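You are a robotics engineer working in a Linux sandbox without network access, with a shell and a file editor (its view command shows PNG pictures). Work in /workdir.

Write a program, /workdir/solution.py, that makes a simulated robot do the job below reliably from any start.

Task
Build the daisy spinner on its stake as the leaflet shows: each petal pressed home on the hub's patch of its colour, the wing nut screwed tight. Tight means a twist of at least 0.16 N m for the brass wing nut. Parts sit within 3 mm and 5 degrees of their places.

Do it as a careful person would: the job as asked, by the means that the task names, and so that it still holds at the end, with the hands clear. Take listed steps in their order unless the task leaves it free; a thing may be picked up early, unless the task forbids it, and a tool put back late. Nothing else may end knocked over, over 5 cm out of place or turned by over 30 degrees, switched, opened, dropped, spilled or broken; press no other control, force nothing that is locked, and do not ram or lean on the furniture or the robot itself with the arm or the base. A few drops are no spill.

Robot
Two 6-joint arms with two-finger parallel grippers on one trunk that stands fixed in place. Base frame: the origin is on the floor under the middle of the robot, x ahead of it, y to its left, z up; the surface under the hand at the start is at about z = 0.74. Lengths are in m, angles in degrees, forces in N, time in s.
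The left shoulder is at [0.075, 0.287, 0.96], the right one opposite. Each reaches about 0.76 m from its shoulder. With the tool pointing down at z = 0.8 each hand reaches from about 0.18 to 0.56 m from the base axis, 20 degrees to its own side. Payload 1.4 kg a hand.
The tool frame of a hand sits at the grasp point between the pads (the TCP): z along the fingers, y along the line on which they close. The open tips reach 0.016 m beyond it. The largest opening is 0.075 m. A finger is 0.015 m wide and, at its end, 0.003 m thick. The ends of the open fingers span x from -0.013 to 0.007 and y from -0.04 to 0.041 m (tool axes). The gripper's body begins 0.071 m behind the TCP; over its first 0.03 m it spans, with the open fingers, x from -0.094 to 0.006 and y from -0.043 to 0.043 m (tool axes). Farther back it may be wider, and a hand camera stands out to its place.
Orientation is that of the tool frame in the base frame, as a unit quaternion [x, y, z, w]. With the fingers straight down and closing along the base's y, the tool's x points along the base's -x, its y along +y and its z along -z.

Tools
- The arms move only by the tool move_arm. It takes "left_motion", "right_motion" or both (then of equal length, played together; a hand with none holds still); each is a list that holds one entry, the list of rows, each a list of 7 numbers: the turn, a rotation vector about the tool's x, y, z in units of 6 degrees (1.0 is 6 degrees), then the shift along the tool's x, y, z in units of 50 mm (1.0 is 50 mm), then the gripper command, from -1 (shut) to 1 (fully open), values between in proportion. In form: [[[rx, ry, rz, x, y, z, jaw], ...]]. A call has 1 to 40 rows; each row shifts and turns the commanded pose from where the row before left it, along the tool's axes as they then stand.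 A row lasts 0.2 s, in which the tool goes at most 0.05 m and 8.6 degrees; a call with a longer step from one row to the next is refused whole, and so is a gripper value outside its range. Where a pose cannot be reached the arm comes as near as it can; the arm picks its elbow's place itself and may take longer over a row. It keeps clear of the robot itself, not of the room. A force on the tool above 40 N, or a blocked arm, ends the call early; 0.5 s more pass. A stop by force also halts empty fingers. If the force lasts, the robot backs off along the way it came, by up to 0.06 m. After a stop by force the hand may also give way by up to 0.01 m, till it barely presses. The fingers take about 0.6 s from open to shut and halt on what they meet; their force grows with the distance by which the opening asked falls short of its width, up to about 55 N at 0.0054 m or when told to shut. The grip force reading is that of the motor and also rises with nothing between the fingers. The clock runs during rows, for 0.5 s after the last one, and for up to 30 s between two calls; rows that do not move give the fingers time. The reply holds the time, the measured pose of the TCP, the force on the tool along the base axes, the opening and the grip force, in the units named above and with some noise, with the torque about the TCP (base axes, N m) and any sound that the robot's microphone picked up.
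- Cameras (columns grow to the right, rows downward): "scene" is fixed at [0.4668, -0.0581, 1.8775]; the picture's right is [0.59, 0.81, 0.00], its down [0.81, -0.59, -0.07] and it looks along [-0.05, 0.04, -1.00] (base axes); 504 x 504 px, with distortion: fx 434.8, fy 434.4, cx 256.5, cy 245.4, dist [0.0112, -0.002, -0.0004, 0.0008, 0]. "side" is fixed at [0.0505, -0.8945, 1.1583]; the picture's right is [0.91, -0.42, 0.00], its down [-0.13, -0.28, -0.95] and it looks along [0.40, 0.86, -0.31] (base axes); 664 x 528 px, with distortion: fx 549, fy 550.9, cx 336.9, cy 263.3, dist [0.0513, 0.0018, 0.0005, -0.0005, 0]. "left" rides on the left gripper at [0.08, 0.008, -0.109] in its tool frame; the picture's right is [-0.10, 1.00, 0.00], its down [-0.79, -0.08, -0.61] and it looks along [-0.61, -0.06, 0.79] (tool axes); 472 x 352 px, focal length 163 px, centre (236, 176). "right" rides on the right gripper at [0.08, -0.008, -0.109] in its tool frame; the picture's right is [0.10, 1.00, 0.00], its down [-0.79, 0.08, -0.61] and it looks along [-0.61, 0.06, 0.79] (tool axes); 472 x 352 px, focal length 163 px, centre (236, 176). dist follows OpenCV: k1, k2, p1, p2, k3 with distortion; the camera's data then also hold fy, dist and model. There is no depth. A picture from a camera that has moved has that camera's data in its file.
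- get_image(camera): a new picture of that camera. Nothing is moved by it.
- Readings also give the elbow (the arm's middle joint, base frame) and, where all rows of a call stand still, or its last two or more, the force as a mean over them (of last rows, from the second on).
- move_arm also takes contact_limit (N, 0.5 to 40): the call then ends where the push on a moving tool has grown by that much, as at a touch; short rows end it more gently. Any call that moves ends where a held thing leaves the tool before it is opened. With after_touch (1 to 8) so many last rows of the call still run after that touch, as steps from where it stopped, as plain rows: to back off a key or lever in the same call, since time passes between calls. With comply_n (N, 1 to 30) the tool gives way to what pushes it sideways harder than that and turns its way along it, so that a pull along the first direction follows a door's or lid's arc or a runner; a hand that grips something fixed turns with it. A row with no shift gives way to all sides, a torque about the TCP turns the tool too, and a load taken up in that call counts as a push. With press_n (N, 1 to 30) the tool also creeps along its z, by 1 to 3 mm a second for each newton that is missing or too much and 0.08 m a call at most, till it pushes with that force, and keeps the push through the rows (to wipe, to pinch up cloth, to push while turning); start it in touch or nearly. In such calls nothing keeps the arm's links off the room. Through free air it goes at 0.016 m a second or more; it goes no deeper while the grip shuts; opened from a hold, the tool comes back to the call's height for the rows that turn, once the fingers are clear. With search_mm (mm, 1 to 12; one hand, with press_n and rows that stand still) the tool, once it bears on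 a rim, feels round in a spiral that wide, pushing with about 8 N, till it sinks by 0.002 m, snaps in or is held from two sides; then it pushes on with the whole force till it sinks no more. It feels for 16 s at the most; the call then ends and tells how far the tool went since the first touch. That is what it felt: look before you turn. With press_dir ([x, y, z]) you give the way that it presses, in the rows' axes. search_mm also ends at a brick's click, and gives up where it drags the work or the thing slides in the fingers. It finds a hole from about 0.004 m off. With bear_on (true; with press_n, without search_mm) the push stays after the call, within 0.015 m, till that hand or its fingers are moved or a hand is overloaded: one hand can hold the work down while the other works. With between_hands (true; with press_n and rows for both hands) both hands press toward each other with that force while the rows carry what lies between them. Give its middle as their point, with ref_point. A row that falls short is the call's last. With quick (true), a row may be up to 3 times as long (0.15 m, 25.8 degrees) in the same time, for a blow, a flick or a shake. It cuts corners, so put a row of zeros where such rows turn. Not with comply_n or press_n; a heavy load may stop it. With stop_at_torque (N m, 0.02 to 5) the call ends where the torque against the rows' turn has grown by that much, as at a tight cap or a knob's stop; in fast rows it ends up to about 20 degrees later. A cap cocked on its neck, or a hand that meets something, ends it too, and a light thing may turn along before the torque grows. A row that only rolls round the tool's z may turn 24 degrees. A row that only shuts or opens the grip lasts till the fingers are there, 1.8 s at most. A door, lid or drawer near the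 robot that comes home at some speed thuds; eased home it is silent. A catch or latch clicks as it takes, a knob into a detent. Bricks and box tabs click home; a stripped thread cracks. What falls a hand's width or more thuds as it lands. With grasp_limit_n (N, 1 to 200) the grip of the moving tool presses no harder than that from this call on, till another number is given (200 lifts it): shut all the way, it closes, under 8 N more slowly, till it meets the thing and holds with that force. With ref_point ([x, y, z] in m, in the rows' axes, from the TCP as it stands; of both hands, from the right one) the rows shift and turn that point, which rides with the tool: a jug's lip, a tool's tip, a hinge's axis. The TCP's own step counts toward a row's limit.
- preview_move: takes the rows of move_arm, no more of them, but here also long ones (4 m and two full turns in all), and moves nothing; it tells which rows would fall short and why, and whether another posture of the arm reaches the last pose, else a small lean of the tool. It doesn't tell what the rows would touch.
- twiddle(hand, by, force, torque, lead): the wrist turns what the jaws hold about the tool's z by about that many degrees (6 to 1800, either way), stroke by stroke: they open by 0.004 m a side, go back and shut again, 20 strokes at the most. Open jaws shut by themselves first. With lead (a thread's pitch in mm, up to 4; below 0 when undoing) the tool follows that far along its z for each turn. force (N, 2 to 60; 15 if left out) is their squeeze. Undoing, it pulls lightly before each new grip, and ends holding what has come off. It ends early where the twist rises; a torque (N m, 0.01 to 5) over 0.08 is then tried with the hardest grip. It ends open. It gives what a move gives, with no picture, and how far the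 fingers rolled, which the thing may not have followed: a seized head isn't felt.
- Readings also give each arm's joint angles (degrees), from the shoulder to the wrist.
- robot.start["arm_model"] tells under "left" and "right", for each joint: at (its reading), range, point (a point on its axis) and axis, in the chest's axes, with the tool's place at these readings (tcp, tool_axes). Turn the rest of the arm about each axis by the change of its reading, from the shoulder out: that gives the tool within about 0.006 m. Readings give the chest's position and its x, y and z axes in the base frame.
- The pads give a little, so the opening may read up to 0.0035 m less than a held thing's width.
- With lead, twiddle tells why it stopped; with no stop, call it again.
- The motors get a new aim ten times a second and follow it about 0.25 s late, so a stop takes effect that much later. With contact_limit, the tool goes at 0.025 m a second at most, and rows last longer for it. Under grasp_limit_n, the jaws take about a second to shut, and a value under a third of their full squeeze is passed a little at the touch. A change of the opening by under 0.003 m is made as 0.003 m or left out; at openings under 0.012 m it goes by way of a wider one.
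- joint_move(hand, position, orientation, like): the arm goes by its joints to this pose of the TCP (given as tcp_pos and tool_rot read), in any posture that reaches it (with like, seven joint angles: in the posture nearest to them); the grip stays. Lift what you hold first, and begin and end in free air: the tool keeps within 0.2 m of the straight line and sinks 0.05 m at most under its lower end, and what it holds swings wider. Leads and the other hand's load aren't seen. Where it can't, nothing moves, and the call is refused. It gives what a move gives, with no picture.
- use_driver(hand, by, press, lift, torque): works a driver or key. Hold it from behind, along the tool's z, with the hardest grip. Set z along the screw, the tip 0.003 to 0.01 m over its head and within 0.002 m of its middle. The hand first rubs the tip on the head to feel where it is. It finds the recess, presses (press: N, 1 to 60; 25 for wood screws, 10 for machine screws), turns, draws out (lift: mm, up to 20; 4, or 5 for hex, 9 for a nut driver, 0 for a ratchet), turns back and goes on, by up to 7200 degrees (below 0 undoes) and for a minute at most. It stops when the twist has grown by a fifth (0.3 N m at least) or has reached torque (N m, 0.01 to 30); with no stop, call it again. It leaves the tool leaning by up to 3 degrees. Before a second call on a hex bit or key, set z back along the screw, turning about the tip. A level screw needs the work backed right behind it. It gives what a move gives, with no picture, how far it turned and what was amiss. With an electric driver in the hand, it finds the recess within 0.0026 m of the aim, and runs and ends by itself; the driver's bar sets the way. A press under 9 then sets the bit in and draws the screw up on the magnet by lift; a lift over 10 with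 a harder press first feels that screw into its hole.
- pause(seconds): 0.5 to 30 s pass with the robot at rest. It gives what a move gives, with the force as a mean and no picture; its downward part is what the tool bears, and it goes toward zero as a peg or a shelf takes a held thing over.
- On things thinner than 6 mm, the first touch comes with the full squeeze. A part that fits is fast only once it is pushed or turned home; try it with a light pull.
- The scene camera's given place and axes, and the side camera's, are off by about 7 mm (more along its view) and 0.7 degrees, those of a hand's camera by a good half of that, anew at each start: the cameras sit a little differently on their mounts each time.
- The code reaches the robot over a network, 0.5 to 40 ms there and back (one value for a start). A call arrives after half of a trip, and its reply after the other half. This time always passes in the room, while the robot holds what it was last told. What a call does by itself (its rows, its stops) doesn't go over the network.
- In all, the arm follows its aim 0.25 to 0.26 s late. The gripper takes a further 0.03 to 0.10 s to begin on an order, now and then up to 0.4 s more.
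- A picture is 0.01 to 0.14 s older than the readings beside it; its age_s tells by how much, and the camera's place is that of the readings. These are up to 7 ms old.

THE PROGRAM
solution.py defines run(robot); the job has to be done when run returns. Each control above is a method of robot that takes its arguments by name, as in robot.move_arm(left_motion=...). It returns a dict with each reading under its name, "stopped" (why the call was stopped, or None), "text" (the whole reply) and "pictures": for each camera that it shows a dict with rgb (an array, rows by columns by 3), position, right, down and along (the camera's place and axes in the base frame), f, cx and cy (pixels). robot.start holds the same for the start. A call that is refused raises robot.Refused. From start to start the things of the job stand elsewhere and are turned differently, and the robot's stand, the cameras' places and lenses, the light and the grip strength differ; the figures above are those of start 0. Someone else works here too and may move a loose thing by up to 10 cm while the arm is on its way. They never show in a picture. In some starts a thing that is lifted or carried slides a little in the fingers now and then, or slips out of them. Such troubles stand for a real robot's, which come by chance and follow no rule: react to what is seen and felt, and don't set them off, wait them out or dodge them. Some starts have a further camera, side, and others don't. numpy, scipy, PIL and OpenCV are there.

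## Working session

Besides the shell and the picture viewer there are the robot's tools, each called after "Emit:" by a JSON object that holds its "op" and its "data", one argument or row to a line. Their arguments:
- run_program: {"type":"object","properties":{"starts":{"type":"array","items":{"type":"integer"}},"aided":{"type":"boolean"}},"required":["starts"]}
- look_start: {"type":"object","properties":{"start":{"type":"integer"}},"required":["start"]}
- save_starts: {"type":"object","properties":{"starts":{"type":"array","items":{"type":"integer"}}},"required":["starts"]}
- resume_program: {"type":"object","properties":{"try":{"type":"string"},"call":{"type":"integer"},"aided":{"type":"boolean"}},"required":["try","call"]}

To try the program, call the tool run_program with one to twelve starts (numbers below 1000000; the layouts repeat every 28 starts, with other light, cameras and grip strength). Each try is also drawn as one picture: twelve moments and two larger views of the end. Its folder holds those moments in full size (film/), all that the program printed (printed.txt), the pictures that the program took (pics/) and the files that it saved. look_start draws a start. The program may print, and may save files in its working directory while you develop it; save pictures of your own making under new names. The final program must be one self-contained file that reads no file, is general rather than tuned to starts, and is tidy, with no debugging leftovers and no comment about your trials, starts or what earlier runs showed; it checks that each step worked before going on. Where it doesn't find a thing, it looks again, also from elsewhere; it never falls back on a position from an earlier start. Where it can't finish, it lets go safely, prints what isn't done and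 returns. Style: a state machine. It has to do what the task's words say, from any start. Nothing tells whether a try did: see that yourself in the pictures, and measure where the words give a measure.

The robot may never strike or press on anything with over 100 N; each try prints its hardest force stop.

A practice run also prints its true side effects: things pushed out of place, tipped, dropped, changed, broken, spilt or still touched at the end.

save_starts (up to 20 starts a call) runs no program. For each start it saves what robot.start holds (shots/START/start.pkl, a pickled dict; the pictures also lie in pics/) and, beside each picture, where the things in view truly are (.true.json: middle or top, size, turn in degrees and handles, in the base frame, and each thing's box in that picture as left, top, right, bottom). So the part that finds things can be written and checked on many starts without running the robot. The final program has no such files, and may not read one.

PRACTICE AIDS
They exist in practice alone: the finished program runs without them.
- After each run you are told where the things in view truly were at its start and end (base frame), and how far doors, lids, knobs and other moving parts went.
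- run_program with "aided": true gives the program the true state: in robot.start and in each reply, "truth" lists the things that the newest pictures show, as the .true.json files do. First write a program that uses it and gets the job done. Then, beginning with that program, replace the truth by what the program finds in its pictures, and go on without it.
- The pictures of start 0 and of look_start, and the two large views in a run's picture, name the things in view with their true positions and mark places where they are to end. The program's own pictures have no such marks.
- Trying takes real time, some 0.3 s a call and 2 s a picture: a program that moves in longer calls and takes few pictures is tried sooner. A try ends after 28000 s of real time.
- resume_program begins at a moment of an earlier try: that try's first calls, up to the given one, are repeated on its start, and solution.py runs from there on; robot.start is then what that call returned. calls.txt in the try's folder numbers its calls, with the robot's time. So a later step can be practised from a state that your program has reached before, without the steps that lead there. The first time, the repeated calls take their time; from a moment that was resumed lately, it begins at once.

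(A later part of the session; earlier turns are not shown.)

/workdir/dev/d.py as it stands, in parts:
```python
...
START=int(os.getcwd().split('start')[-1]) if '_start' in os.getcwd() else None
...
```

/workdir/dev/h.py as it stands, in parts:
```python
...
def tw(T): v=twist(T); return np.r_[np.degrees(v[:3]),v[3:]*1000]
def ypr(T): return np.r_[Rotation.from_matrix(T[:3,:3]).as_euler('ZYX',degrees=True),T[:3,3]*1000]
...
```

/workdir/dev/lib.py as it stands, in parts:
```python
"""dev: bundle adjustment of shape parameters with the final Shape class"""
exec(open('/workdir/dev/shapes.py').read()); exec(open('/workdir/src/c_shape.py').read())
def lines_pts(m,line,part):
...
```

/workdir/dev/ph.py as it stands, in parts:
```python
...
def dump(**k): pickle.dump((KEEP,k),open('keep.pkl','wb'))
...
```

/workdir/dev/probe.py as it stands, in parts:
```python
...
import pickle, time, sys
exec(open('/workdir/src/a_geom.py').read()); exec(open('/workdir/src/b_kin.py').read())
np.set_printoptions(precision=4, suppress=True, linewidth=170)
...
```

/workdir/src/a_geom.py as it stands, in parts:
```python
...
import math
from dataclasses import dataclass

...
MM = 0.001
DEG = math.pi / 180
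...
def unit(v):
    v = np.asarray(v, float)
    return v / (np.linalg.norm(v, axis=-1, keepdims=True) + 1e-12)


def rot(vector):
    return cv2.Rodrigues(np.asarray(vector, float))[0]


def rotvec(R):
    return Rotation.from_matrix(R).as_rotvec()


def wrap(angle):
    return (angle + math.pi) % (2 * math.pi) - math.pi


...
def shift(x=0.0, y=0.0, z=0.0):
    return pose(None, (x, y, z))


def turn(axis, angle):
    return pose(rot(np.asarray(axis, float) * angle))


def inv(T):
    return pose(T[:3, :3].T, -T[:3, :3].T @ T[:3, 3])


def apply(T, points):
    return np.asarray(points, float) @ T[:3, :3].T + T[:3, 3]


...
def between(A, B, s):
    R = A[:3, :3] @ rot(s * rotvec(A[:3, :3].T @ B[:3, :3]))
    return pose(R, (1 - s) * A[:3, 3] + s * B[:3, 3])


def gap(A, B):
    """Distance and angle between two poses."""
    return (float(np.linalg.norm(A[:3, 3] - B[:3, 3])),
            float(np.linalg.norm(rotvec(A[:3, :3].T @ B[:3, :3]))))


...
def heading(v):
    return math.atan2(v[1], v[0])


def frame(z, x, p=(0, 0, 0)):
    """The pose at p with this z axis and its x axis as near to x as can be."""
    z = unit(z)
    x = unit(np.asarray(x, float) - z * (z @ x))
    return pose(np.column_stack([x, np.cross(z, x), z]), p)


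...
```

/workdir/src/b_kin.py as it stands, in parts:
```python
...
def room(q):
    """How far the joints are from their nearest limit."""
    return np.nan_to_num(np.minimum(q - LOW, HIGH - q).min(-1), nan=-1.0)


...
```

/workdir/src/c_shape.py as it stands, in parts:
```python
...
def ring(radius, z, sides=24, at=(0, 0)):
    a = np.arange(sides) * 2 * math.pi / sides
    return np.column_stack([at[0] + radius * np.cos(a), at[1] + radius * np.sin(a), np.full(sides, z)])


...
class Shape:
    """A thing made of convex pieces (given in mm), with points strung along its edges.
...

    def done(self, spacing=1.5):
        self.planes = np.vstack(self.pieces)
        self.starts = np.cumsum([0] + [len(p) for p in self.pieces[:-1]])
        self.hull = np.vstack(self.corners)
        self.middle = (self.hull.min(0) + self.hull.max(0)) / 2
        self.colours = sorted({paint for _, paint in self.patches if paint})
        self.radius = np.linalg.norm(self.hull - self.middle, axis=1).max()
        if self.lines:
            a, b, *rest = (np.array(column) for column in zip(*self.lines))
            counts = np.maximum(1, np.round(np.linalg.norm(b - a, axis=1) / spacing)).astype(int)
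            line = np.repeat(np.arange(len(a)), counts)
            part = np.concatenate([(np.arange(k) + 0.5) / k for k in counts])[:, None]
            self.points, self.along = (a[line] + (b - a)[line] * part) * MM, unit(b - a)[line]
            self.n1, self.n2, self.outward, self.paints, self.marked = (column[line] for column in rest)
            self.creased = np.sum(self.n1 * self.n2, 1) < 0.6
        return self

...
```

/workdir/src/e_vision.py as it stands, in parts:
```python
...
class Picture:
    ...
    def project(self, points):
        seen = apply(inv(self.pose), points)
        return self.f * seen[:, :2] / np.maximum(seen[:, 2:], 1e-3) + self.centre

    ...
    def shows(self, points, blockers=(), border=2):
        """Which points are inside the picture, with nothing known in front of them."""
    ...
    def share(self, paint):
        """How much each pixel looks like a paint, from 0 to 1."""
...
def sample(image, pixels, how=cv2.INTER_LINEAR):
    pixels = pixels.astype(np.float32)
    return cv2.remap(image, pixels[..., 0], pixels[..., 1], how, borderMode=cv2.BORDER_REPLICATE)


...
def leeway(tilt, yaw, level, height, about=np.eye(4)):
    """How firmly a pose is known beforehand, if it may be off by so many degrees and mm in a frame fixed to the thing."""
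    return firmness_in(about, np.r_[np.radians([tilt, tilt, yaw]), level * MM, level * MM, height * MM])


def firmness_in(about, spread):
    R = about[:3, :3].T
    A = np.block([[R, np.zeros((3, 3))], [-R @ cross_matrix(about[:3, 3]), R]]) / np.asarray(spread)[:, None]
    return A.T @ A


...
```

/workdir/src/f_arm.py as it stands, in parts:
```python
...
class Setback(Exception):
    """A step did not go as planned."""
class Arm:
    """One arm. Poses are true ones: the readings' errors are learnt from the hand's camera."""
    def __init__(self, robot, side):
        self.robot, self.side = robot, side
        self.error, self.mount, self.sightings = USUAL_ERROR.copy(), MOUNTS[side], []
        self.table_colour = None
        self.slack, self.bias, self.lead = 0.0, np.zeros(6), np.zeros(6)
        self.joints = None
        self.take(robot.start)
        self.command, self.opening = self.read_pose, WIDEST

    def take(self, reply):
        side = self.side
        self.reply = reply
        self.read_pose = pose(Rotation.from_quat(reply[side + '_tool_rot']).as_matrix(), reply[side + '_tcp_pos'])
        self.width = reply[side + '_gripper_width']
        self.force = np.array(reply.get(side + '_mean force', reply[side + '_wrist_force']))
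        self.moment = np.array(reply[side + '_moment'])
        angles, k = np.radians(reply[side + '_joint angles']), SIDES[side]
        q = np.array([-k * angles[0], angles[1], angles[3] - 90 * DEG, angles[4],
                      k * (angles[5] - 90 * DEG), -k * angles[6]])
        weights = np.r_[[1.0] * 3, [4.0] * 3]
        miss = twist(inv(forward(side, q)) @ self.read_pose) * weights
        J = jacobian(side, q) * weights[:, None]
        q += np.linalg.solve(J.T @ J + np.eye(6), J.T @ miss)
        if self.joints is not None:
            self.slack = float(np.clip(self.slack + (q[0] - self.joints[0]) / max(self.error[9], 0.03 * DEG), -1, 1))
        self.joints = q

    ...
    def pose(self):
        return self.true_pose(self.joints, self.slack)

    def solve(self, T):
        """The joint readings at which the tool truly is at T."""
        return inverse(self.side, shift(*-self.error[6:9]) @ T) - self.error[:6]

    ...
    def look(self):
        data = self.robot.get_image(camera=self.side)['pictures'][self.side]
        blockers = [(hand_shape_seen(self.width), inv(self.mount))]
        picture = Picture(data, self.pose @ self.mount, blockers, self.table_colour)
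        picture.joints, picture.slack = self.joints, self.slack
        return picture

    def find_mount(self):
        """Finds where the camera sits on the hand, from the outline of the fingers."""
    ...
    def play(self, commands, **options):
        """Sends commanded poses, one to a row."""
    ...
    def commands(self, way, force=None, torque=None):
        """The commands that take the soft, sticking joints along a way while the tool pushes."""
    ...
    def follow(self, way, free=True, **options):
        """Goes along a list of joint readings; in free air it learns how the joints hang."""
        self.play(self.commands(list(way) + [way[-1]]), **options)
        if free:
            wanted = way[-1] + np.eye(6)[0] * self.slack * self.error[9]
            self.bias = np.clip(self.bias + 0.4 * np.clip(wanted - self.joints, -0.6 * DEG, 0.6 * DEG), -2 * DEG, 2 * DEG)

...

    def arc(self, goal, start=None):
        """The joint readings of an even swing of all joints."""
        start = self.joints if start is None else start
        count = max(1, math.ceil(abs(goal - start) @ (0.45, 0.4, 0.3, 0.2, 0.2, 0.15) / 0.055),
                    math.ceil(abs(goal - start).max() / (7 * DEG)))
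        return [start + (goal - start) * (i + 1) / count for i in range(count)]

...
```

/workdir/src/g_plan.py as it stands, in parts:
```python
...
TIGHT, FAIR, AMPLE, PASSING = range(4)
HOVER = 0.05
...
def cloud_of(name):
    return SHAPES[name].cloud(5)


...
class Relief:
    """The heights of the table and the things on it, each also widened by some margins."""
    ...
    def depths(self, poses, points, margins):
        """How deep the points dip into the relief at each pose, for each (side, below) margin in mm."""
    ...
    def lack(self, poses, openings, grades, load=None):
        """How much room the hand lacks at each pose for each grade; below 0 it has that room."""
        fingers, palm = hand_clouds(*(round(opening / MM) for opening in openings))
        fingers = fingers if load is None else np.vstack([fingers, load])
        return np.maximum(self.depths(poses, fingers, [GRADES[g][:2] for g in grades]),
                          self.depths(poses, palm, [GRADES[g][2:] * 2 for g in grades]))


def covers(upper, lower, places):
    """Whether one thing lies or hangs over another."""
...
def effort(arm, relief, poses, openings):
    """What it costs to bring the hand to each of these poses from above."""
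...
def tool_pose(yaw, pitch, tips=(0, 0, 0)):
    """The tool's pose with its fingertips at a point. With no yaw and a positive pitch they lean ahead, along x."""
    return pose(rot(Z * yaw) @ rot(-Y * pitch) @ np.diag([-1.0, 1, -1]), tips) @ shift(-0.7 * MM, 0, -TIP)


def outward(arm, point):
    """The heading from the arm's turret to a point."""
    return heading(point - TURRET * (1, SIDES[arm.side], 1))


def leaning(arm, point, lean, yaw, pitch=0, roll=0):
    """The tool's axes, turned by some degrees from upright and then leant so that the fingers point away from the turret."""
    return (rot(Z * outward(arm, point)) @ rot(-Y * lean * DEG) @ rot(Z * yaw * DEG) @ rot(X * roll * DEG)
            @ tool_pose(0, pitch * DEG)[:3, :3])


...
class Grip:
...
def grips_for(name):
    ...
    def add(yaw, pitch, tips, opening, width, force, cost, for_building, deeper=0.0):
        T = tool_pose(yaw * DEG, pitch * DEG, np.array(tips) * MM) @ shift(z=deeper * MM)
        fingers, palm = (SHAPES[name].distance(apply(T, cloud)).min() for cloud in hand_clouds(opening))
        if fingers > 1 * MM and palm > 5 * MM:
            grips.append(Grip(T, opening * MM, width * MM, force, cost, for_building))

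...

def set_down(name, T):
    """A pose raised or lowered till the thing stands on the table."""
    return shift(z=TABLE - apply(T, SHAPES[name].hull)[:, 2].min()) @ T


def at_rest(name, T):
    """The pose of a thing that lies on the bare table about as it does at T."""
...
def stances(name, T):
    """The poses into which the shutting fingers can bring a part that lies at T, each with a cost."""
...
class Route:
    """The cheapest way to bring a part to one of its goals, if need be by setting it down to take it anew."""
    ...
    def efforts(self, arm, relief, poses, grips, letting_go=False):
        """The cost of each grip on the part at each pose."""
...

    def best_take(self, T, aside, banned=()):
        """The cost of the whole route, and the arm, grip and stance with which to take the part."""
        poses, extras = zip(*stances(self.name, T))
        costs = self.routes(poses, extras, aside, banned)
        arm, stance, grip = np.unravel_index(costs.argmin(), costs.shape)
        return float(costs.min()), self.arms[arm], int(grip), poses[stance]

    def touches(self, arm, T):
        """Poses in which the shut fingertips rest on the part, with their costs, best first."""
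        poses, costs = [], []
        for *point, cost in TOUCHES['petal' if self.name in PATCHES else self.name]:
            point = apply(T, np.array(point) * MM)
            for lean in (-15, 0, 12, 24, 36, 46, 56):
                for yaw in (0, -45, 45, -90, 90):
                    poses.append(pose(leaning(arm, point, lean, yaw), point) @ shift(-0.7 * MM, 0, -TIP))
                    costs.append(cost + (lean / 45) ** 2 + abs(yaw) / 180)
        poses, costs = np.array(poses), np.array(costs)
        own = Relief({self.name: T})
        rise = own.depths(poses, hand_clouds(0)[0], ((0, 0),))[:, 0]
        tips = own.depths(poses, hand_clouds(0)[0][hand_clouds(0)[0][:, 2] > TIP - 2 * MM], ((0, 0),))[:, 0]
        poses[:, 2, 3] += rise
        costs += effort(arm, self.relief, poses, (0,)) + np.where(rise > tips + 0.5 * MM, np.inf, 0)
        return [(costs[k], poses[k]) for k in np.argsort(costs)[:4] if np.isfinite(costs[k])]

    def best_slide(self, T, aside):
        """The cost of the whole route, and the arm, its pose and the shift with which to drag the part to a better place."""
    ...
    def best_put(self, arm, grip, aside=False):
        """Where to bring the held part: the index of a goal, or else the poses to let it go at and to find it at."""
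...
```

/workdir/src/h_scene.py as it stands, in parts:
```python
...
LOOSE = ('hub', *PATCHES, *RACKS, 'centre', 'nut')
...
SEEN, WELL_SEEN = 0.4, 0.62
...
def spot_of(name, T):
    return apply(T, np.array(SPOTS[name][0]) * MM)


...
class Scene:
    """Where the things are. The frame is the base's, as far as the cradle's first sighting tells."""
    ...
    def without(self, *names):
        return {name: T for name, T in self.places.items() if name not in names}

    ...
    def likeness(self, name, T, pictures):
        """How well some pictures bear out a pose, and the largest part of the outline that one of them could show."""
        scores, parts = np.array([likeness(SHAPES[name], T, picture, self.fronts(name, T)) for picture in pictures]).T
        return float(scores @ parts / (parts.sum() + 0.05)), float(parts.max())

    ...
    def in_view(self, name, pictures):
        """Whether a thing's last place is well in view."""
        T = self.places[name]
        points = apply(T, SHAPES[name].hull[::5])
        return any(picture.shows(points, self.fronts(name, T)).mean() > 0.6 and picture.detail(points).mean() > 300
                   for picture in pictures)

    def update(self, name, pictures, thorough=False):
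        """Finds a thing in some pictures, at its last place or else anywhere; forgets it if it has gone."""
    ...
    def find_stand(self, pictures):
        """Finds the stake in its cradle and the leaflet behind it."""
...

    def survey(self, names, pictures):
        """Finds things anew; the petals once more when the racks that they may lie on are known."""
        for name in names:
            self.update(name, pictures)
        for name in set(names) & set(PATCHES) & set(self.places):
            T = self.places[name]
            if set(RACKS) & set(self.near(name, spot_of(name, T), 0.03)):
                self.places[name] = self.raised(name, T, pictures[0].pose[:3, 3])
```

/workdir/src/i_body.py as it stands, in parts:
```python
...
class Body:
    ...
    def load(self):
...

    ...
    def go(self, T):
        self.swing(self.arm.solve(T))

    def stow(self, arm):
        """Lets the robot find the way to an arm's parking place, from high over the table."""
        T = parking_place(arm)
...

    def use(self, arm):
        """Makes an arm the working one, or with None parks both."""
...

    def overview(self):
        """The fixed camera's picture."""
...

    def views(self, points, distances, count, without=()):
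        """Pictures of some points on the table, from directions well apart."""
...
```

```bash
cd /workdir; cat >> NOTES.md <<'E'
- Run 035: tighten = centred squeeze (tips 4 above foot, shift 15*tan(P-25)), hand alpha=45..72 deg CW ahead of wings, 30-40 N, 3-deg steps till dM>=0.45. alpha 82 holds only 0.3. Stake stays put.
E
python3 - <<'E'
s=open('/workdir/src/c_shape.py').read()
s=s.replace('''    def done(self, spacing=1.5):''','''    def add(self, other, T):
        """All of another shape, at a pose."""
        R, p = T[:3, :3], T[:3, 3]
        for planes in other.pieces:
            self.pieces.append(np.column_stack([planes[:, :3] @ R.T, planes[:, 3] + planes[:, :3] @ R.T @ p]))
        self.corners += [apply(T, corners) for corners in other.corners]
        self.patches += [(apply(T, corners), paint) for corners, paint in other.patches]
        self.lines += [(R @ a + p / MM, R @ b + p / MM, R @ n1, R @ n2, R @ out, *rest) for a, b, n1, n2, out, *rest in other.lines]
        return self

    def done(self, spacing=1.5):''')
open('/workdir/src/c_shape.py','w').write(s)
s=open('/workdir/src/f_arm.py').read()
s=s.replace("""        self.joints = None
""","""        self.joints, self.snaps = None, 0
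""")
s=s.replace("""        self.reply = reply
""","""        self.reply = reply
        self.snaps += 'snap' in str(reply.get('heard', ''))
""")
s=s.replace('''    def arc(self, goal''','''    def settle(self, T, within=0.6 * MM):
        """Goes to a pose in free air, and tries again while the joints stick short of it."""
        for _ in range(4):
            self.move(T, 0.04)
            if np.linalg.norm((apply(self.pose, TIP * Z) - apply(T, TIP * Z)) * (1, 1, 0.4)) < within:
                break

    def push(self, poses, force):
        """Pushes with a force while it goes through some poses, one to a row."""
        self.play(self.commands([self.solve(T) for T in poses], force))

    def arc(self, goal''')
open('/workdir/src/f_arm.py','w').write(s)
s=open('/workdir/src/h_scene.py').read()
a=s.index("    def survey(")
s=s[:a]+'''    def survey(self, names, pictures):
        """Finds those things anew that are missing or should be in view."""
        for name in names:
            if name not in self.places or self.in_view(name, pictures):
                self.update(name, pictures)

    def unmoved(self, names, picture):
        """Whether a picture bears out the places of those things that should be in view; corrects them if not."""
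        moved = False
        for name in names:
            if self.in_view(name, [picture]):
                T = self.places[name]
                self.update(name, [picture])
                if name in self.places and np.linalg.norm((spot_of(name, self.places[name]) - spot_of(name, T))[:2]) < 0.02:
                    self.places[name] = T
                else:
                    moved = True
        return not moved
'''
open('/workdir/src/h_scene.py','w').write(s)
E
cat > src/i_body.py.new <<'E'
E
rm src/i_body.py.new
cat > src/j_spinner.py <<'E'
# -------------------------------------------------------------- the spinner

ORDER = ('hub', 'yellow', 'orange', 'red', 'purple', 'blue', 'green', 'centre', 'nut')
# Heights over the table: the parts' undersides as they are put on, the axle's shoulder, its end, and the tight nut's foot.
LEVELS = {'hub': 0.036, 'centre': 0.060, 'nut': 0.0837}
SHOULDER, AXLE_END, NUT_HOME = 0.076, 0.089, 0.076
THREAD_PITCH = 0.00125


def mounting(name):
    """A built part's pose in the hub's frame."""
    if name in PATCHES:
        return turn(Z, PATCHES[name] * DEG) @ shift(0.0291, 0, 0.0118)
    return shift(z=LEVELS[name] - LEVELS['hub'])


@functools.lru_cache(2)
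def rotor_shape(names):
    shape = Shape()
    for name in names:
        shape.add(SHAPES[name], mounting(name))
    return shape.done(3)


class Spinner:
    """The stake and what has been built on it."""

    def __init__(self, scene):
        self.scene, self.places, self.built = scene, scene.places, []

    @property
    def due(self):
        return next((name for name in ORDER if name not in self.built), None)

    @property
    def loose(self):
        return [name for name in LOOSE if name not in self.built]

    @property
    def rotor(self):
        return tuple(name for name in self.built if name != 'nut')

    def axle(self, level):
        """The point of the axle at a height, as it was last seen."""
        if not self.built:
            return apply(self.places['stake'], level * Z)
        name = 'centre' if 'centre' in self.built else 'hub'
        return apply(self.places[name], 0.012 * Z) + (level - LEVELS[name] - 0.012) * Z

    def hub_for(self, colour):
        """The hub's pose with a colour's patch over the shaft, where the stake can bear a push."""
        yaw = heading(self.places['stake'][:3, 0]) + (180 - PATCHES[colour]) * DEG
        return pose(rot(Z * yaw), self.axle(LEVELS['hub']))

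    def turn_needed(self, colour):
        return wrap(heading(self.hub_for(colour)[:3, 0]) - heading(self.places['hub'][:3, 0]))

    def goals(self, name):
        """The poses in which a part may be built in, each with a cost."""
        if name in PATCHES:
            return [((self.places['hub'] if name == self.due else self.hub_for(name)) @ mounting(name), 0.0)]
        first = self.hub_for(ORDER[1]) @ mounting(name)
        return [(first @ turn(Z, yaw * DEG), 2.0 * (name == 'hub' and yaw > 0)) for yaw in range(0, 360, 15)]

    def outlook(self, name):
        """The fixed things and the spinner, as they will be when a part is due."""
        places = self.scene.without(*self.loose)
        if name in ('centre', 'nut') and name != self.due:
            places['rotor'] = shift(z=-0.008) @ places['stake']
        elif name != self.due:
            places['hub'] = self.hub_for(name)
        return places

    def put_hub(self, T):
        for name in self.rotor:
            self.places[name] = T @ mounting(name)

    def spin_seen(self, picture, fronts):
        """How far the hub has turned from its last pose, by where its colours show."""
        yaws, scores = np.radians(np.arange(-180, 180, 3)), 0
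        turns = np.array([self.places['hub'] @ turn(Z, yaw) for yaw in yaws])
        for colour in PATCHES:
            along = [(x, y, 0.008) for x in (15, 30, 55, 75, 95) for y in (-3, 3)] if colour in self.built else \
                [(x, y, 0.0) for x in (-10, 0, 10) for y in (-5, 5)]
            points = apply(mounting(colour), np.array(along) * (MM, MM, 1))
            points = (points @ turns[:, :3, :3].transpose(0, 2, 1) + turns[:, None, :3, 3]).reshape(-1, 3)
            shares = sample(picture.share(colour), picture.project(points)[None])[0]
            scores = scores + np.where(picture.shows(points, fronts), shares, 0.3).reshape(len(yaws), -1).mean(1)
        return yaws[np.argmax(ndimage.gaussian_filter1d(scores, 1.5, mode='wrap') - 0.05 * abs(yaws))]

    def track(self, pictures, fronts=(), anew=True):
        """Fits the stake, or what is built on it, to some pictures."""
        fronts, name = list(fronts), 'centre' if 'centre' in self.built else 'hub' if self.built else 'stake'
        shape = rotor_shape(self.rotor) if self.built else SHAPES['stake']
        T = self.places['hub' if self.built else 'stake']
        if anew:
            T = T @ turn(Z, self.spin_seen(pictures[0], fronts) if self.built else 0)
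            T = (search(shape, [T], pictures[0], 0.02, fronts) or [(0, T)])[0][1]
            T = fit(shape, frame(Z, T[:3, 0], T[:3, 3]), pictures, leeway(1.5, 5, 8, 3), COARSE[1:], fronts)[0]
        if self.built:
            fronts += [(SHAPES[other], T @ mounting(other)) for other in self.rotor if other != name]
            T = T @ mounting(name)
        known = leeway(1.5, 3, 3, 2.5) if anew else leeway(1, 2, 2, 1)
        T = fit(SHAPES[name], T, pictures, known, (FINE[0], *FINE), fronts)[0]
        if self.built:
            T = T @ inv(mounting(name))
        score = np.mean([likeness(shape, T, picture, fronts[:len(fronts) - len(self.rotor[1:])])[0] for picture in pictures])
        if score < 0.3:
            raise Setback(f'the {name} was not seen where it should be')
        if self.built:
            self.put_hub(T)
        else:
            self.places['stake'] = T
        return score
E
cat > src/k_hands.py <<'E'
# ------------------------------------------------------ handling the parts

# How far a held part may be from where it is expected: turns about the tool's axes (degrees), then shifts (mm).
HOLDS = {'petal': (2, 4, 2, 2, 0.7, 2), 'hub': (2, 3, 3, 1.5, 0.7, 2), 'centre': (2, 3, 3, 1.5, 0.7, 1.5),
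         'nut': (2, 4, 4, 1.5, 0.7, 1.2)}
# Places around an aim that are tried in turn, in mm along and across the hand.
TRIES = ((0, 0), (1, 0), (-1, 0), (0, 1), (0, -1), (1.4, 1.4), (-1.4, -1.4), (1.4, -1.4), (-1.4, 1.4),
         (2.6, 0), (-2.6, 0), (0, 2.6), (0, -2.6))


def kind_of(name):
    return 'petal' if name in PATCHES else name


def nudged(tool, before, after):
    """A tool's pose that is moved along with a part, but not tilted."""
    change, tips = after @ inv(before), apply(tool, TIP * Z)
    return shift(*apply(change, tips)) @ turn(Z, rotvec(change[:3, :3])[2]) @ shift(*-tips) @ tool


def beside(tool, along, across):
    """A tool's pose shifted level, by some mm along and across the hand."""
    side = unit(tool[:3, 1] * (1, 1, 0))
    return shift(*(along * np.cross(Z, side) + across * side) * MM) @ tool


class Hands(Body):
    """What the working hand does with loose parts."""

    def __init__(self, robot, scene):
        super().__init__(robot, scene)
        self.grip = None

    def sight(self, name, T, pictures):
        """Where a part lies that the hand is coming down on."""
        shape, fronts, planned = SHAPES[name], self.scene.fronts(name, T), self.scene.places[name]
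        reaches = (4, *FINE)
        if len(pictures) == 1:
            T, reaches = (search(shape, [T], pictures[0], 0.015, fronts) or [(0, T)])[0][1], COARSE[2:] + FINE
        known = leeway(3, 5, 8, 3, shift(*shape.middle) @ pose(planned[:3, :3].T))
        T = fit(shape, T, pictures, known, reaches, fronts, shift(z=0.001) @ planned)[0]
        if self.scene.likeness(name, T, pictures)[0] < SEEN or gap(T, planned)[0] > 0.02:
            raise Setback(f'the {name} is not where it was')
        return T

    def approach(self, name, tool, opening):
        """Brings the hand just over a planned pose on a part. Returns where the part is seen, and the pictures."""
        arm, planned = self.arm, self.scene.places[name]
        arm.opening = opening
        self.go(shift(z=HOVER) @ tool)
        pictures = [arm.look()]
        T = self.sight(name, planned, pictures)
        arm.move(shift(z=0.02) @ nudged(tool, planned, T), 0.06)
        pictures.append(arm.look())
        return self.sight(name, T, pictures), pictures

    def rise(self, height=HOVER):
        """Lifts the hand straight up, as far as it reaches."""
        for part in (1, 0.6, 0.3):
            goal = shift(z=part * height) @ self.arm.pose
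            if room(self.arm.solve(goal)) > -1 * DEG:
                return self.arm.move(goal, 0.06)

    def take(self, name, grip, stance):
        arm, planned, tool = self.arm, self.scene.places[name], stance @ grip.pose
        T, pictures = self.approach(name, tool, grip.opening)
        tilt = abs(tool[2, 1]) * 0.012 if name in PATCHES else 0.0
        goal = shift(z=-tilt) @ nudged(tool, planned, T)
        arm.move(goal, 0.025, free=False)
        if np.linalg.norm(apply(arm.pose, TIP * Z) - apply(goal, TIP * Z)) > 0.0045 + tilt:
            raise Setback(f'the fingers did not get down beside the {name}')
        T = self.sight(name, T, pictures + [arm.look()])
        anchor = apply(grip.pose, TIP * Z)
        off = (apply(inv(arm.pose) @ T, anchor) - TIP * Z) * (1, 0, 1)
        arm.grip(0, grip.force)
        if abs(arm.width - grip.width) > 0.004:
            arm.grip(grip.opening)
            raise Setback(f'the fingers missed the {name}')
        self.part, self.grip, self.held = name, grip, shift(*off) @ inv(grip.pose)
        del self.scene.places[name]
        self.rise()
        self.check_hold(arm.look())

    def holding(self):
        return self.part is not None and self.arm.width > self.grip.width - 0.005

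    def carried(self):
        """The held part as something that hides other things."""
        return [(SHAPES[self.part], self.arm.pose @ self.held)]

    def check_hold(self, picture):
        """Measures how the part sits in the fingers."""
        if not self.holding():
            raise Setback(f'the {self.part} has slipped out of the fingers')
        shape, tool = SHAPES[self.part], self.arm.pose
        spread = np.array(HOLDS[kind_of(self.part)]) * np.repeat([DEG, MM], 3)

        def option(held, loosened, reaches):
            known = firmness_in(inv(held) @ shift(z=TIP), spread * (1, loosened, 1, loosened, 1, loosened))
            T = fit(shape, tool @ held, [picture], known, reaches)[0]
            return likeness(shape, T, picture)[0] - 0.01 * loosened, inv(tool) @ T

        options = [option(self.held, 1, (4, *FINE))]
        if options[0][0] < WELL_SEEN:
            options += [option(shift(z=TIP) @ turn(Y, pitch * DEG) @ shift(z=-TIP) @ self.held, 4, COARSE + FINE)
                        for pitch in (0, -15, 15, -35, 35)]
        score, held = max(options, key=lambda option: option[0])
        if score < 0.3:
            raise Setback(f'the {self.part} was not seen in the fingers')
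        self.held = held
        return score

    def let_go(self, place):
        """Opens the fingers just enough, and takes them up and away from the part."""
        self.scene.places[self.part], self.part = place, None
        self.arm.grip(self.grip.release)
        self.rise()

    def set_down(self, drop, rest, others):
        """Sets the held part down, unless something has come to lie near that place."""
        arm = self.arm
        self.go(shift(z=HOVER) @ drop @ inv(self.held))
        picture = arm.look()
        self.check_hold(picture)
        picture.blockers.append((SHAPES[self.part], inv(arm.mount) @ self.held))
        near = self.scene.near(self.part, apply(rest, SHAPES[self.part].middle), 0.18)
        if not self.scene.unmoved([name for name in others if name in near], picture):
            return False
        arm.move(shift(z=0.012) @ drop @ inv(self.held), 0.06)
        arm.move(shift(z=-0.003) @ drop @ inv(self.held), 0.02, free=False)
        self.let_go(rest)
        return True

    def drag(self, name, tool, by):
        """Presses the shut fingertips on a part and drags it over the table."""
        arm, planned = self.arm, self.scene.places[name]
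        tool = nudged(tool, planned, self.approach(name, tool, 0.0)[0])
        arm.move(tool, 0.025, free=False)
        arm.push([tool] * 2, -3.5 * Z)
        steps = np.linspace(0, 1, 2 + int(np.linalg.norm(by[:3, 3]) / 0.008))
        arm.push([between(tool, by @ tool, s) for s in (*steps[1:], 1)], -3.5 * Z + 1.5 * unit(by[:3, 3]))
        self.scene.places[name] = at_rest(name, shift(*(arm.pose[:3, 3] - tool[:3, 3])) @ planned)
        self.rise()
E
cat > src/l_build.py <<'E'
# ---------------------------------------------------- building the spinner

PUSH_RADIUS = 0.035


class Builder(Hands):
    """What the working hand does at the spinner."""

    def __init__(self, robot, scene, spinner):
        super().__init__(robot, scene)
        self.spinner = spinner
        self.nut_level, self.nut_pitch = LEVELS['nut'], None

    def held_at(self):
        return self.arm.pose @ self.held

    def lower(self, part_pose, pace=0.015):
        """Lowers the held part toward a pose; the soft arm gives way to what it meets."""
        self.arm.move(part_pose @ inv(self.held), pace, free=False)

    # hub, centre and nut

    def sight_axle(self, R):
        """Measures the axle and the held part from both sides, with the hand as it will be over the axle."""
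        pictures, fronts = [], []
        over = pose(R, self.spinner.axle(AXLE_END + 0.022)) @ inv(self.held)
        for side in (-1, 1):
            for across in (SHAPES[self.part].radius / MM + 28, SHAPES[self.part].radius / MM + 8):
                if room(self.arm.solve(beside(over, 0, side * across))) > 0:
                    self.go(beside(over, 0, side * across))
                    pictures.append(self.arm.look())
                    self.check_hold(pictures[-1])
                    pictures[-1].blockers.append((SHAPES[self.part], inv(self.arm.mount) @ self.held))
                    break
        if not pictures:
            raise Setback('the axle cannot be looked at')
        self.spinner.track(pictures, fronts)
        self.go(over)

    def hop(self, R, top, bottom, offset):
        """Aims the held part at the axle from one height and lowers it toward another. Returns the height reached."""
        start = beside(pose(R, self.spinner.axle(top)) @ inv(self.held), *offset)
        if self.held_at()[2, 3] < self.spinner.axle(top)[2] - 0.002:
            self.arm.move(shift(z=self.spinner.axle(top)[2] - self.held_at()[2, 3]) @ self.arm.pose, 0.03, free=False)
        self.arm.settle(start)
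        self.arm.move(shift(z=bottom - top) @ start, 0.02, free=False)
        return self.held_at()[2, 3] - self.spinner.axle(0)[2]

    def thread_on(self, R):
        """Slips the hub or the centre down the axle."""
        self.sight_axle(R)
        top = AXLE_END + 0.005
        for offset in TRIES:
            level = self.hop(R, top, SHOULDER - 0.012, offset)
            if level < SHOULDER - 0.005:
                break
            top = (SHOULDER if level < AXLE_END - 0.006 else AXLE_END) + 0.004
        else:
            raise Setback(f'the {self.part} did not go down the axle')
        seat = pose(R, self.spinner.axle(LEVELS[self.part]))
        self.lower(shift(z=-0.002) @ seat, 0.03)
        if self.held_at()[2, 3] > seat[2, 3] + 0.006:
            raise Setback(f'the {self.part} jammed on the axle')
        return seat

    def start_nut(self, R):
        """Sets the nut on the thread, where it sinks lower than when it stands on the axle's end."""
        self.sight_axle(R)
        top, bottom = AXLE_END + 0.005, LEVELS['nut'] - 0.004
        on_the_end = self.hop(R, top, bottom, (0, 5.5))
        for offset in TRIES:
            if self.hop(R, top, bottom, offset) < on_the_end - 0.003:
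                return pose(R, self.spinner.axle(LEVELS['nut']))
        raise Setback('the nut did not find the thread')

    # petals

    def pushing_strokes(self, arm, by):
        """The fingertips' poses along an arc that turns the hub, from the gap between two patches that lies best."""
        hub, sense, options = self.scene.places['hub'], np.sign(by), []
        out, relief = outward(arm, hub[:3, 3]), Relief(self.scene.without(*self.spinner.built))
        for colour, angle in PATCHES.items():
            pushed = heading(hub[:3, 0]) + angle * DEG
            aslant = pushed + by - out
            reach = (0.0069 if colour in self.spinner.built else 0.0025) + 0.0035 * abs(math.cos(aslant)) + 0.004 * abs(math.sin(aslant))
            first, last = pushed - sense * 30 * DEG, pushed + by - sense * reach / PUSH_RADIUS
            angles = np.linspace(first, last, 3 + int(abs(last - first) / (6 * DEG)))
            farthest = max(abs(wrap(angle - out - math.pi)) for angle in angles)
            for lean in (22, 32, 42):
                poses = np.array([tool_pose(out, lean * DEG, apply(pose(rot(Z * angle), hub[:3, 3]), (PUSH_RADIUS, 0, 0.015 + lean / 22e3)))
                                  for angle in (*angles, last - sense * 7 * DEG)])
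                options.append((effort(arm, relief, poses, (0,)).max() + 2 * farthest + lean / 40, poses))
        return min(options, key=lambda option: option[0])

    def look_at_spinner(self):
        """Looks at the spinner from over the side that faces the arm."""
        point = self.spinner.axle(LEVELS['centre'])
        for lean in (22, 32, 42, 12):
            T = pose(leaning(self.arm, point, lean, 0), point + 0.07 * Z - 0.03 * rot(Z * outward(self.arm, point))[:, 0])
            if room(self.arm.solve(T)) > 1 * DEG:
                self.go(T)
                return self.spinner.track([self.arm.look()])
        raise Setback(f'the {self.arm.side} arm cannot look at the spinner')

    def turn_hub(self, by):
        arm = self.arm
        cost, poses = self.pushing_strokes(arm, by)
        if not np.isfinite(cost):
            raise Setback(f'the {arm.side} arm cannot turn the hub')
        self.go(shift(z=0.035) @ poses[0])
        arm.settle(shift(z=0.014) @ poses[0], 1.5 * MM)
        arm.move(poses[0], 0.03, free=False)
        if arm.pose[2, 3] > poses[0][2, 3] + 0.004:
            raise Setback('the fingertips did not get down between the patches')
        arm.follow([arm.solve(T) for T in poses[1:-1]], free=False)
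        arm.move(poses[-1], 0.03, free=False)
        self.rise()
        self.spinner.put_hub(self.scene.places['hub'] @ turn(Z, by))
        self.spinner.track([arm.look()])

    def seat_petal(self):
        """Brings the held petal's holes down over the pegs of its patch."""
        arm, colour = self.arm, self.part

        def seat(height):
            return self.scene.places['hub'] @ mounting(colour) @ shift(z=height)

        def sight(anew=False):
            picture = arm.look()
            self.check_hold(picture)
            self.spinner.track([picture], self.carried(), anew)

        self.go(shift(z=HOVER) @ seat(0) @ inv(self.held))
        sight(anew=True)
        arm.move(seat(0.022) @ inv(self.held), 0.05)
        sight()
        for offset in TRIES[:7]:
            arm.move(seat(0.012) @ inv(self.held), 0.03)
            sight()
            over = beside(seat(0.011) @ inv(self.held), *offset)
            arm.settle(over)
            snaps = arm.snaps
            arm.move(shift(z=-0.012) @ over, 0.012, free=False)
            if arm.snaps > snaps or (inv(seat(0)) @ self.held_at())[2, 3] < 0.0045:
                return seat(0)
        raise Setback(f'the {colour} petal did not go over its pegs')

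    def press_petal(self, seat, snaps):
        """Presses the petal till it snaps home."""
        for force in (7, 14, 21, 28, 35):
            if self.arm.snaps > snaps:
                break
            self.arm.push([seat @ turn(Y, 2.5 * DEG) @ shift(z=-0.001) @ inv(self.held)] * 3, -force * Z)
        self.arm.push([seat @ inv(self.held)] * 2, -1.5 * Z)

    # the nut on its thread

    def at_nut(self, yaw, pitch):
        """The tool's pose with the pads' middle on the nut's wings."""
        ahead = 0.015 * math.tan(pitch - 25 * DEG) * rot(Z * yaw)[:, 0]
        return tool_pose(yaw, pitch, self.spinner.axle(self.nut_level + 0.004) + ahead)

    def yaw_ranges(self, arm):
        """For each pitch of the hand, the widest range of yaws through which it can turn the nut."""
        yaws = outward(arm, self.spinner.axle(0)) + np.radians(np.arange(-120, 121, 4))
        relief, ranges = Relief(self.scene.without('nut', 'stake', 'centre')), {}
        for pitch in np.radians([14, 20, 26, 32, 38, 44]):
            poses = np.array([self.at_nut(yaw, pitch) for yaw in yaws])
            runs = ndimage.label((room(arm.solve(poses)) > 2.5 * DEG) & (relief.lack(poses, (0.06,), (FAIR,))[:, 0] < 0))[0]
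            if runs.any():
                widest = yaws[runs == np.bincount(runs[runs > 0]).argmax()]
                ranges[pitch] = widest.min(), widest.max()
        return ranges

    def wings(self):
        return heading(self.scene.places['nut'][:3, 0])

    def see_nut(self, anew=False):
        """Measures the centre and the turn of the nut on top of it."""
        picture, shape = self.arm.look(), SHAPES['nut']
        self.spinner.track([picture], [(shape, self.scene.places['nut'])], anew)
        options = []
        for yaw in (0, 30, -30, 60, -60, 90):
            T = pose(rot(Z * (self.wings() + yaw * DEG)), self.spinner.axle(self.nut_level))
            T = fit(shape, T, [picture], leeway(1, 12, 1.5, 1.5), (5, 4, *FINE))[0]
            options.append((likeness(shape, T, picture)[0], T))
            if options[-1][0] > WELL_SEEN:
                break
        score, T = max(options, key=lambda option: option[0])
        if score < 0.3:
            raise Setback('the nut was not seen on the axle')
        self.scene.places['nut'] = pose(rot(Z * heading(T[:3, 0])), self.spinner.axle(self.nut_level))
        return score

    def around_nut(self, yaw, pitch):
        """Brings the open fingers around the nut."""
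        arm = self.arm
        if self.nut_pitch == pitch:
            now = yaw + wrap(heading(-arm.pose[:3, 0]) - outward(arm, arm.pose[:3, 3])) - wrap(yaw - outward(arm, arm.pose[:3, 3]))
            arm.follow([arm.solve(self.at_nut(step, pitch)) for step in np.linspace(now, yaw, 2 + int(abs(yaw - now) / (8 * DEG)))[1:]])
        else:
            self.leave_nut()
            arm.opening = 0.06
            self.go(shift(z=0.035) @ self.at_nut(yaw, pitch))
            self.see_nut(anew=True)
            arm.move(self.at_nut(yaw, pitch), 0.04)
            self.nut_pitch = pitch
        self.see_nut()

    def leave_nut(self):
        if self.nut_pitch is not None:
            self.nut_pitch = None
            self.arm.grip(0.06)
            self.rise(0.04)

    def twist_nut(self, yaws, pitch, **options):
        """Turns the gripping hand through some yaws, bearing lightly toward the stake's place in its cradle."""
        home = np.clip((self.scene.places['cradle'][:3, 3] - self.spinner.axle(0)) * (1, 1, 0), -0.001, 0.001)
        way = [self.arm.solve(shift(*home - 0.0015 * Z) @ self.at_nut(yaw, pitch)) for yaw in yaws]
        self.arm.follow(way, free=False, **options)

    def release_nut(self, start):
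        """Opens the fingers and notes how far the hand has turned since it gripped. Returns that angle."""
        turned = (start - heading(-self.arm.pose[:3, 0]) + 0.5) % (2 * math.pi) - 0.5
        self.scene.places['nut'] = self.scene.places['nut'] @ turn(Z, -turned)
        self.nut_level = max(NUT_HOME, self.nut_level - THREAD_PITCH * turned / (2 * math.pi))
        self.arm.grip(0.06)
        return turned

    def run_nut(self, pitch, low, high):
        """One clockwise stroke, with the nut held by its body or by its wings' tips. Returns whether it met resistance."""
        def start():
            by_body = high - max(0, (high - self.wings() + 12 * DEG) % math.pi - 24 * DEG)
            by_tips = high - (high - self.wings() + 88 * DEG) % math.pi
            return max(by_body, by_tips - 10 * DEG) if by_body > by_tips - 10 * DEG else by_tips

        self.around_nut(start(), pitch)
        yaw = start()
        if abs(wrap(heading(-self.arm.pose[:3, 0]) - yaw)) > 15 * DEG:
            self.around_nut(yaw, pitch)
        self.arm.settle(self.at_nut(yaw, pitch), 1.5 * MM)
        self.arm.grip(0, 25)
        resisted = False
        try:
            self.twist_nut(np.linspace(yaw, low, 2 + int((yaw - low) / (6 * DEG)))[1:], pitch, stop_at_torque=0.12)
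        except Setback:
            resisted = True
        self.release_nut(yaw)
        return resisted

    def tightening_grips(self):
        """Costs, arms, pitches and yaws for grips that lie aslant on the wings, ahead of them in the sense of the thread."""
        options = []
        for arm in self.arms:
            for pitch, (low, high) in self.yaw_ranges(arm).items():
                for yaw in np.arange(low + 6 * DEG, high + 1e-6, 2 * DEG):
                    ahead = (self.wings() - yaw) % math.pi
                    cost = abs(ahead / DEG - 58) + 0.3 * max(0, 30 - (yaw - low) / DEG) + 0.1 * pitch / DEG + 6 * (arm is not self.arm)
                    if 30 * DEG < ahead < 88 * DEG:
                        options.append((cost, arm, pitch, yaw, low))
        return options

    def tighten_nut(self, pitch, yaw, low):
        """Squeezes the wings and turns on in small steps. Returns the greatest twist that the nut bore."""
        arm, wings = self.arm, self.wings()
        self.around_nut(yaw, pitch)
        yaw = max(low, yaw + np.clip(wrap(2 * (self.wings() - wings)) / 2, -15 * DEG, 4 * DEG))
        arm.settle(self.at_nut(yaw, pitch), 1.5 * MM)
        at_ease = arm.moment[2]
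        arm.grip(0, 30 if (self.wings() - yaw) % math.pi < 66 * DEG else 50)
        twists = [arm.moment[2] - at_ease]
        for step in np.arange(yaw - 3 * DEG, max(low - 2 * DEG, yaw - 37 * DEG), -3 * DEG):
            if twists[-1] > TIGHT_TWIST:
                break
            self.twist_nut([step] * 2, pitch)
            twists.append(arm.moment[2] - at_ease)
        self.release_nut(yaw)
        return max(twists)


TIGHT_TWIST = 0.45
E
cat > src/m_job.py <<'E'
# ------------------------------------------------------- the state machine

SWEEP = ((0.27, 0.1), (0.3, 0.33), (0.5, 0.35), (0.62, 0.12))
MOST_STEPS, MOST_SETBACKS, MOST_STROKES = 500, 12, 45


class Job:
    """Each state is a method that does one step, checks it and returns the next state."""

    def __init__(self, robot):
        self.robot, self.scene = robot, Scene()
        self.spinner = Spinner(self.scene)
        self.hands = Builder(robot, self.scene, self.spinner)
        self.part, self.aside, self.plan = None, False, None
        self.banned, self.waiting, self.moved_aside = set(), [], []
        self.setbacks, self.strokes, self.tight = 0, 0, False

    def run(self):
        state = self.wake
        for _ in range(MOST_STEPS):
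            state = self.step(state)
            if state is None:
                break
        self.step(self.withdraw)
        self.report()

    def step(self, state):
        try:
            return state()
        except (Setback, self.robot.Refused) as trouble:
            print(f'{state.__name__}: {trouble}')
            self.setbacks += 1
            return self.recover if self.setbacks <= MOST_SETBACKS else None

    # getting ready

    def wake(self):
        for arm in self.hands.arms:
            arm.find_mount()
            self.hands.stow(arm)
        return self.find_stake

    def find_stake(self):
        picture = self.hands.overview()
        if self.scene.find_stand([picture]) < SEEN:
            raise Setback('the stake was not found')
        self.scene.survey(LOOSE, [picture])
        return self.calibrate

    def calibrate(self):
        for arm in self.hands.arms:
            if arm.table_colour is None:
                self.hands.use(arm)
                self.hands.calibrate()
        return self.choose if all(name in self.scene.places for name in LOOSE) else self.search

    def search(self):
        """Looks for missing things from above, and then with each hand's camera."""
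        self.hands.use(None)
        self.scene.survey(self.spinner.loose, [self.hands.overview()])
        for arm in self.hands.arms:
            for x, y in SWEEP:
                missing = [name for name in self.spinner.loose if name not in self.scene.places]
                if missing:
                    self.hands.use(arm)
                    point = np.array([x, y * SIDES[arm.side], TABLE])
                    self.scene.survey(missing, self.hands.views(ring(0.05, 0, 6) + point, (0.26, 0.32), 2))
        if self.spinner.due not in self.scene.places:
            raise Setback(f'the {self.spinner.due} was not found')
        return self.choose

    # deciding

    def choose(self):
        due = self.spinner.due
        if due is None:
            return None if self.tight else self.run_nut
        if due not in self.scene.places:
            return self.search
        if due in PATCHES and abs(self.spinner.turn_needed(due)) > 8 * DEG:
            return self.turn_hub
        self.part, self.aside, self.waiting = due, False, []
        if due == 'hub':
            for name in ORDER[1:]:
                if name in self.scene.places and self.moved_aside.count(name) < 3 and self.under_rotor(name):
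                    self.part, self.aside = name, True
                    break
        return self.study

    def under_rotor(self, name):
        """Whether a part could no longer be picked up once the parts before it are built in."""
        T, places = self.scene.places[name], self.scene.without(*ORDER)
        if np.linalg.norm(apply(T, SHAPES[name].middle) - self.spinner.axle(0)) > 0.28:
            return False
        rotor = {'hub': self.spinner.hub_for(name)} if name == ORDER[1] else {'rotor': places['stake']}
        if Relief(rotor).depths(T[None], cloud_of(name), ((4, -10),))[0, 0] > 0:
            return True
        return not Route(name, self.hands.arms, {**places, **rotor}, [], {}).can_take(T)

    def route(self, *without):
        return Route(self.part, self.hands.arms, self.scene.without(self.part, *without),
                     self.spinner.goals(self.part), self.spinner.outlook(self.part))

    def study(self):
        """Looks closely at the chosen part and at what lies around it."""
        name, hands, T = self.part, self.hands, self.scene.places[self.part]
        middle = apply(T, SHAPES[name].middle)
        hands.use(min(hands.arms, key=lambda arm: np.linalg.norm(middle - TURRET * (1, SIDES[arm.side], 1)) - 0.07 * (arm is hands.arm)))
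        pictures = hands.views(apply(T, cloud_of(name)[::len(cloud_of(name)) // 12]), (0.19, 0.23, 0.28), 2, [name])
        self.scene.update(name, pictures, thorough=True)
        if name not in self.scene.places:
            return self.search
        if np.linalg.norm(apply(self.scene.places[name], SHAPES[name].middle) - middle) > 0.04:
            return self.choose
        near = self.scene.near(name, middle, 0.14)
        self.scene.survey([other for other in self.spinner.loose if other in near], pictures)
        return self.decide

    def decide(self):
        """Plans to take the part; else to drag it to where it can be taken; else to clear away what hinders that."""
        name, places = self.part, self.scene.places
        T = places[name]
        near = [other for other in self.scene.near(name, apply(T, SHAPES[name].middle), 0.12)
                if other in ORDER and other in self.spinner.loose and other not in self.waiting]
        hindrances = [other for other in near if covers(other, name, places)]
        if not hindrances:
            route = self.route()
            cost, *self.plan = route.best_take(T, self.aside, self.banned)
            if np.isfinite(cost):
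                return self.take
            cost, *self.plan = route.best_slide(T, self.aside)
            if np.isfinite(cost):
                return self.drag
            for other in near:
                route = self.route(other)
                if route.can_take(T) or np.isfinite(route.best_slide(T, self.aside)[0]):
                    hindrances.append(other)
                    break
        if not hindrances:
            self.banned.clear()
            raise Setback(f'there is no way to get hold of the {name}')
        self.waiting.append(name)
        self.part, self.aside = hindrances[0], True
        return self.study

    # moving parts

    def drag(self):
        arm, tool, by = self.plan
        self.hands.use(arm)
        self.hands.drag(self.part, tool, by)
        self.banned.clear()
        return self.study

    def take(self):
        arm, grip, stance = self.plan
        self.hands.use(arm)
        self.banned.add((arm, grip))
        self.hands.take(self.part, grips_for(self.part)[grip], stance)
        self.banned.clear()
        return self.carry

    def carry(self):
        """Goes on to build the held part in, or sets it down where it can be taken better."""
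        hands, route = self.hands, self.route()
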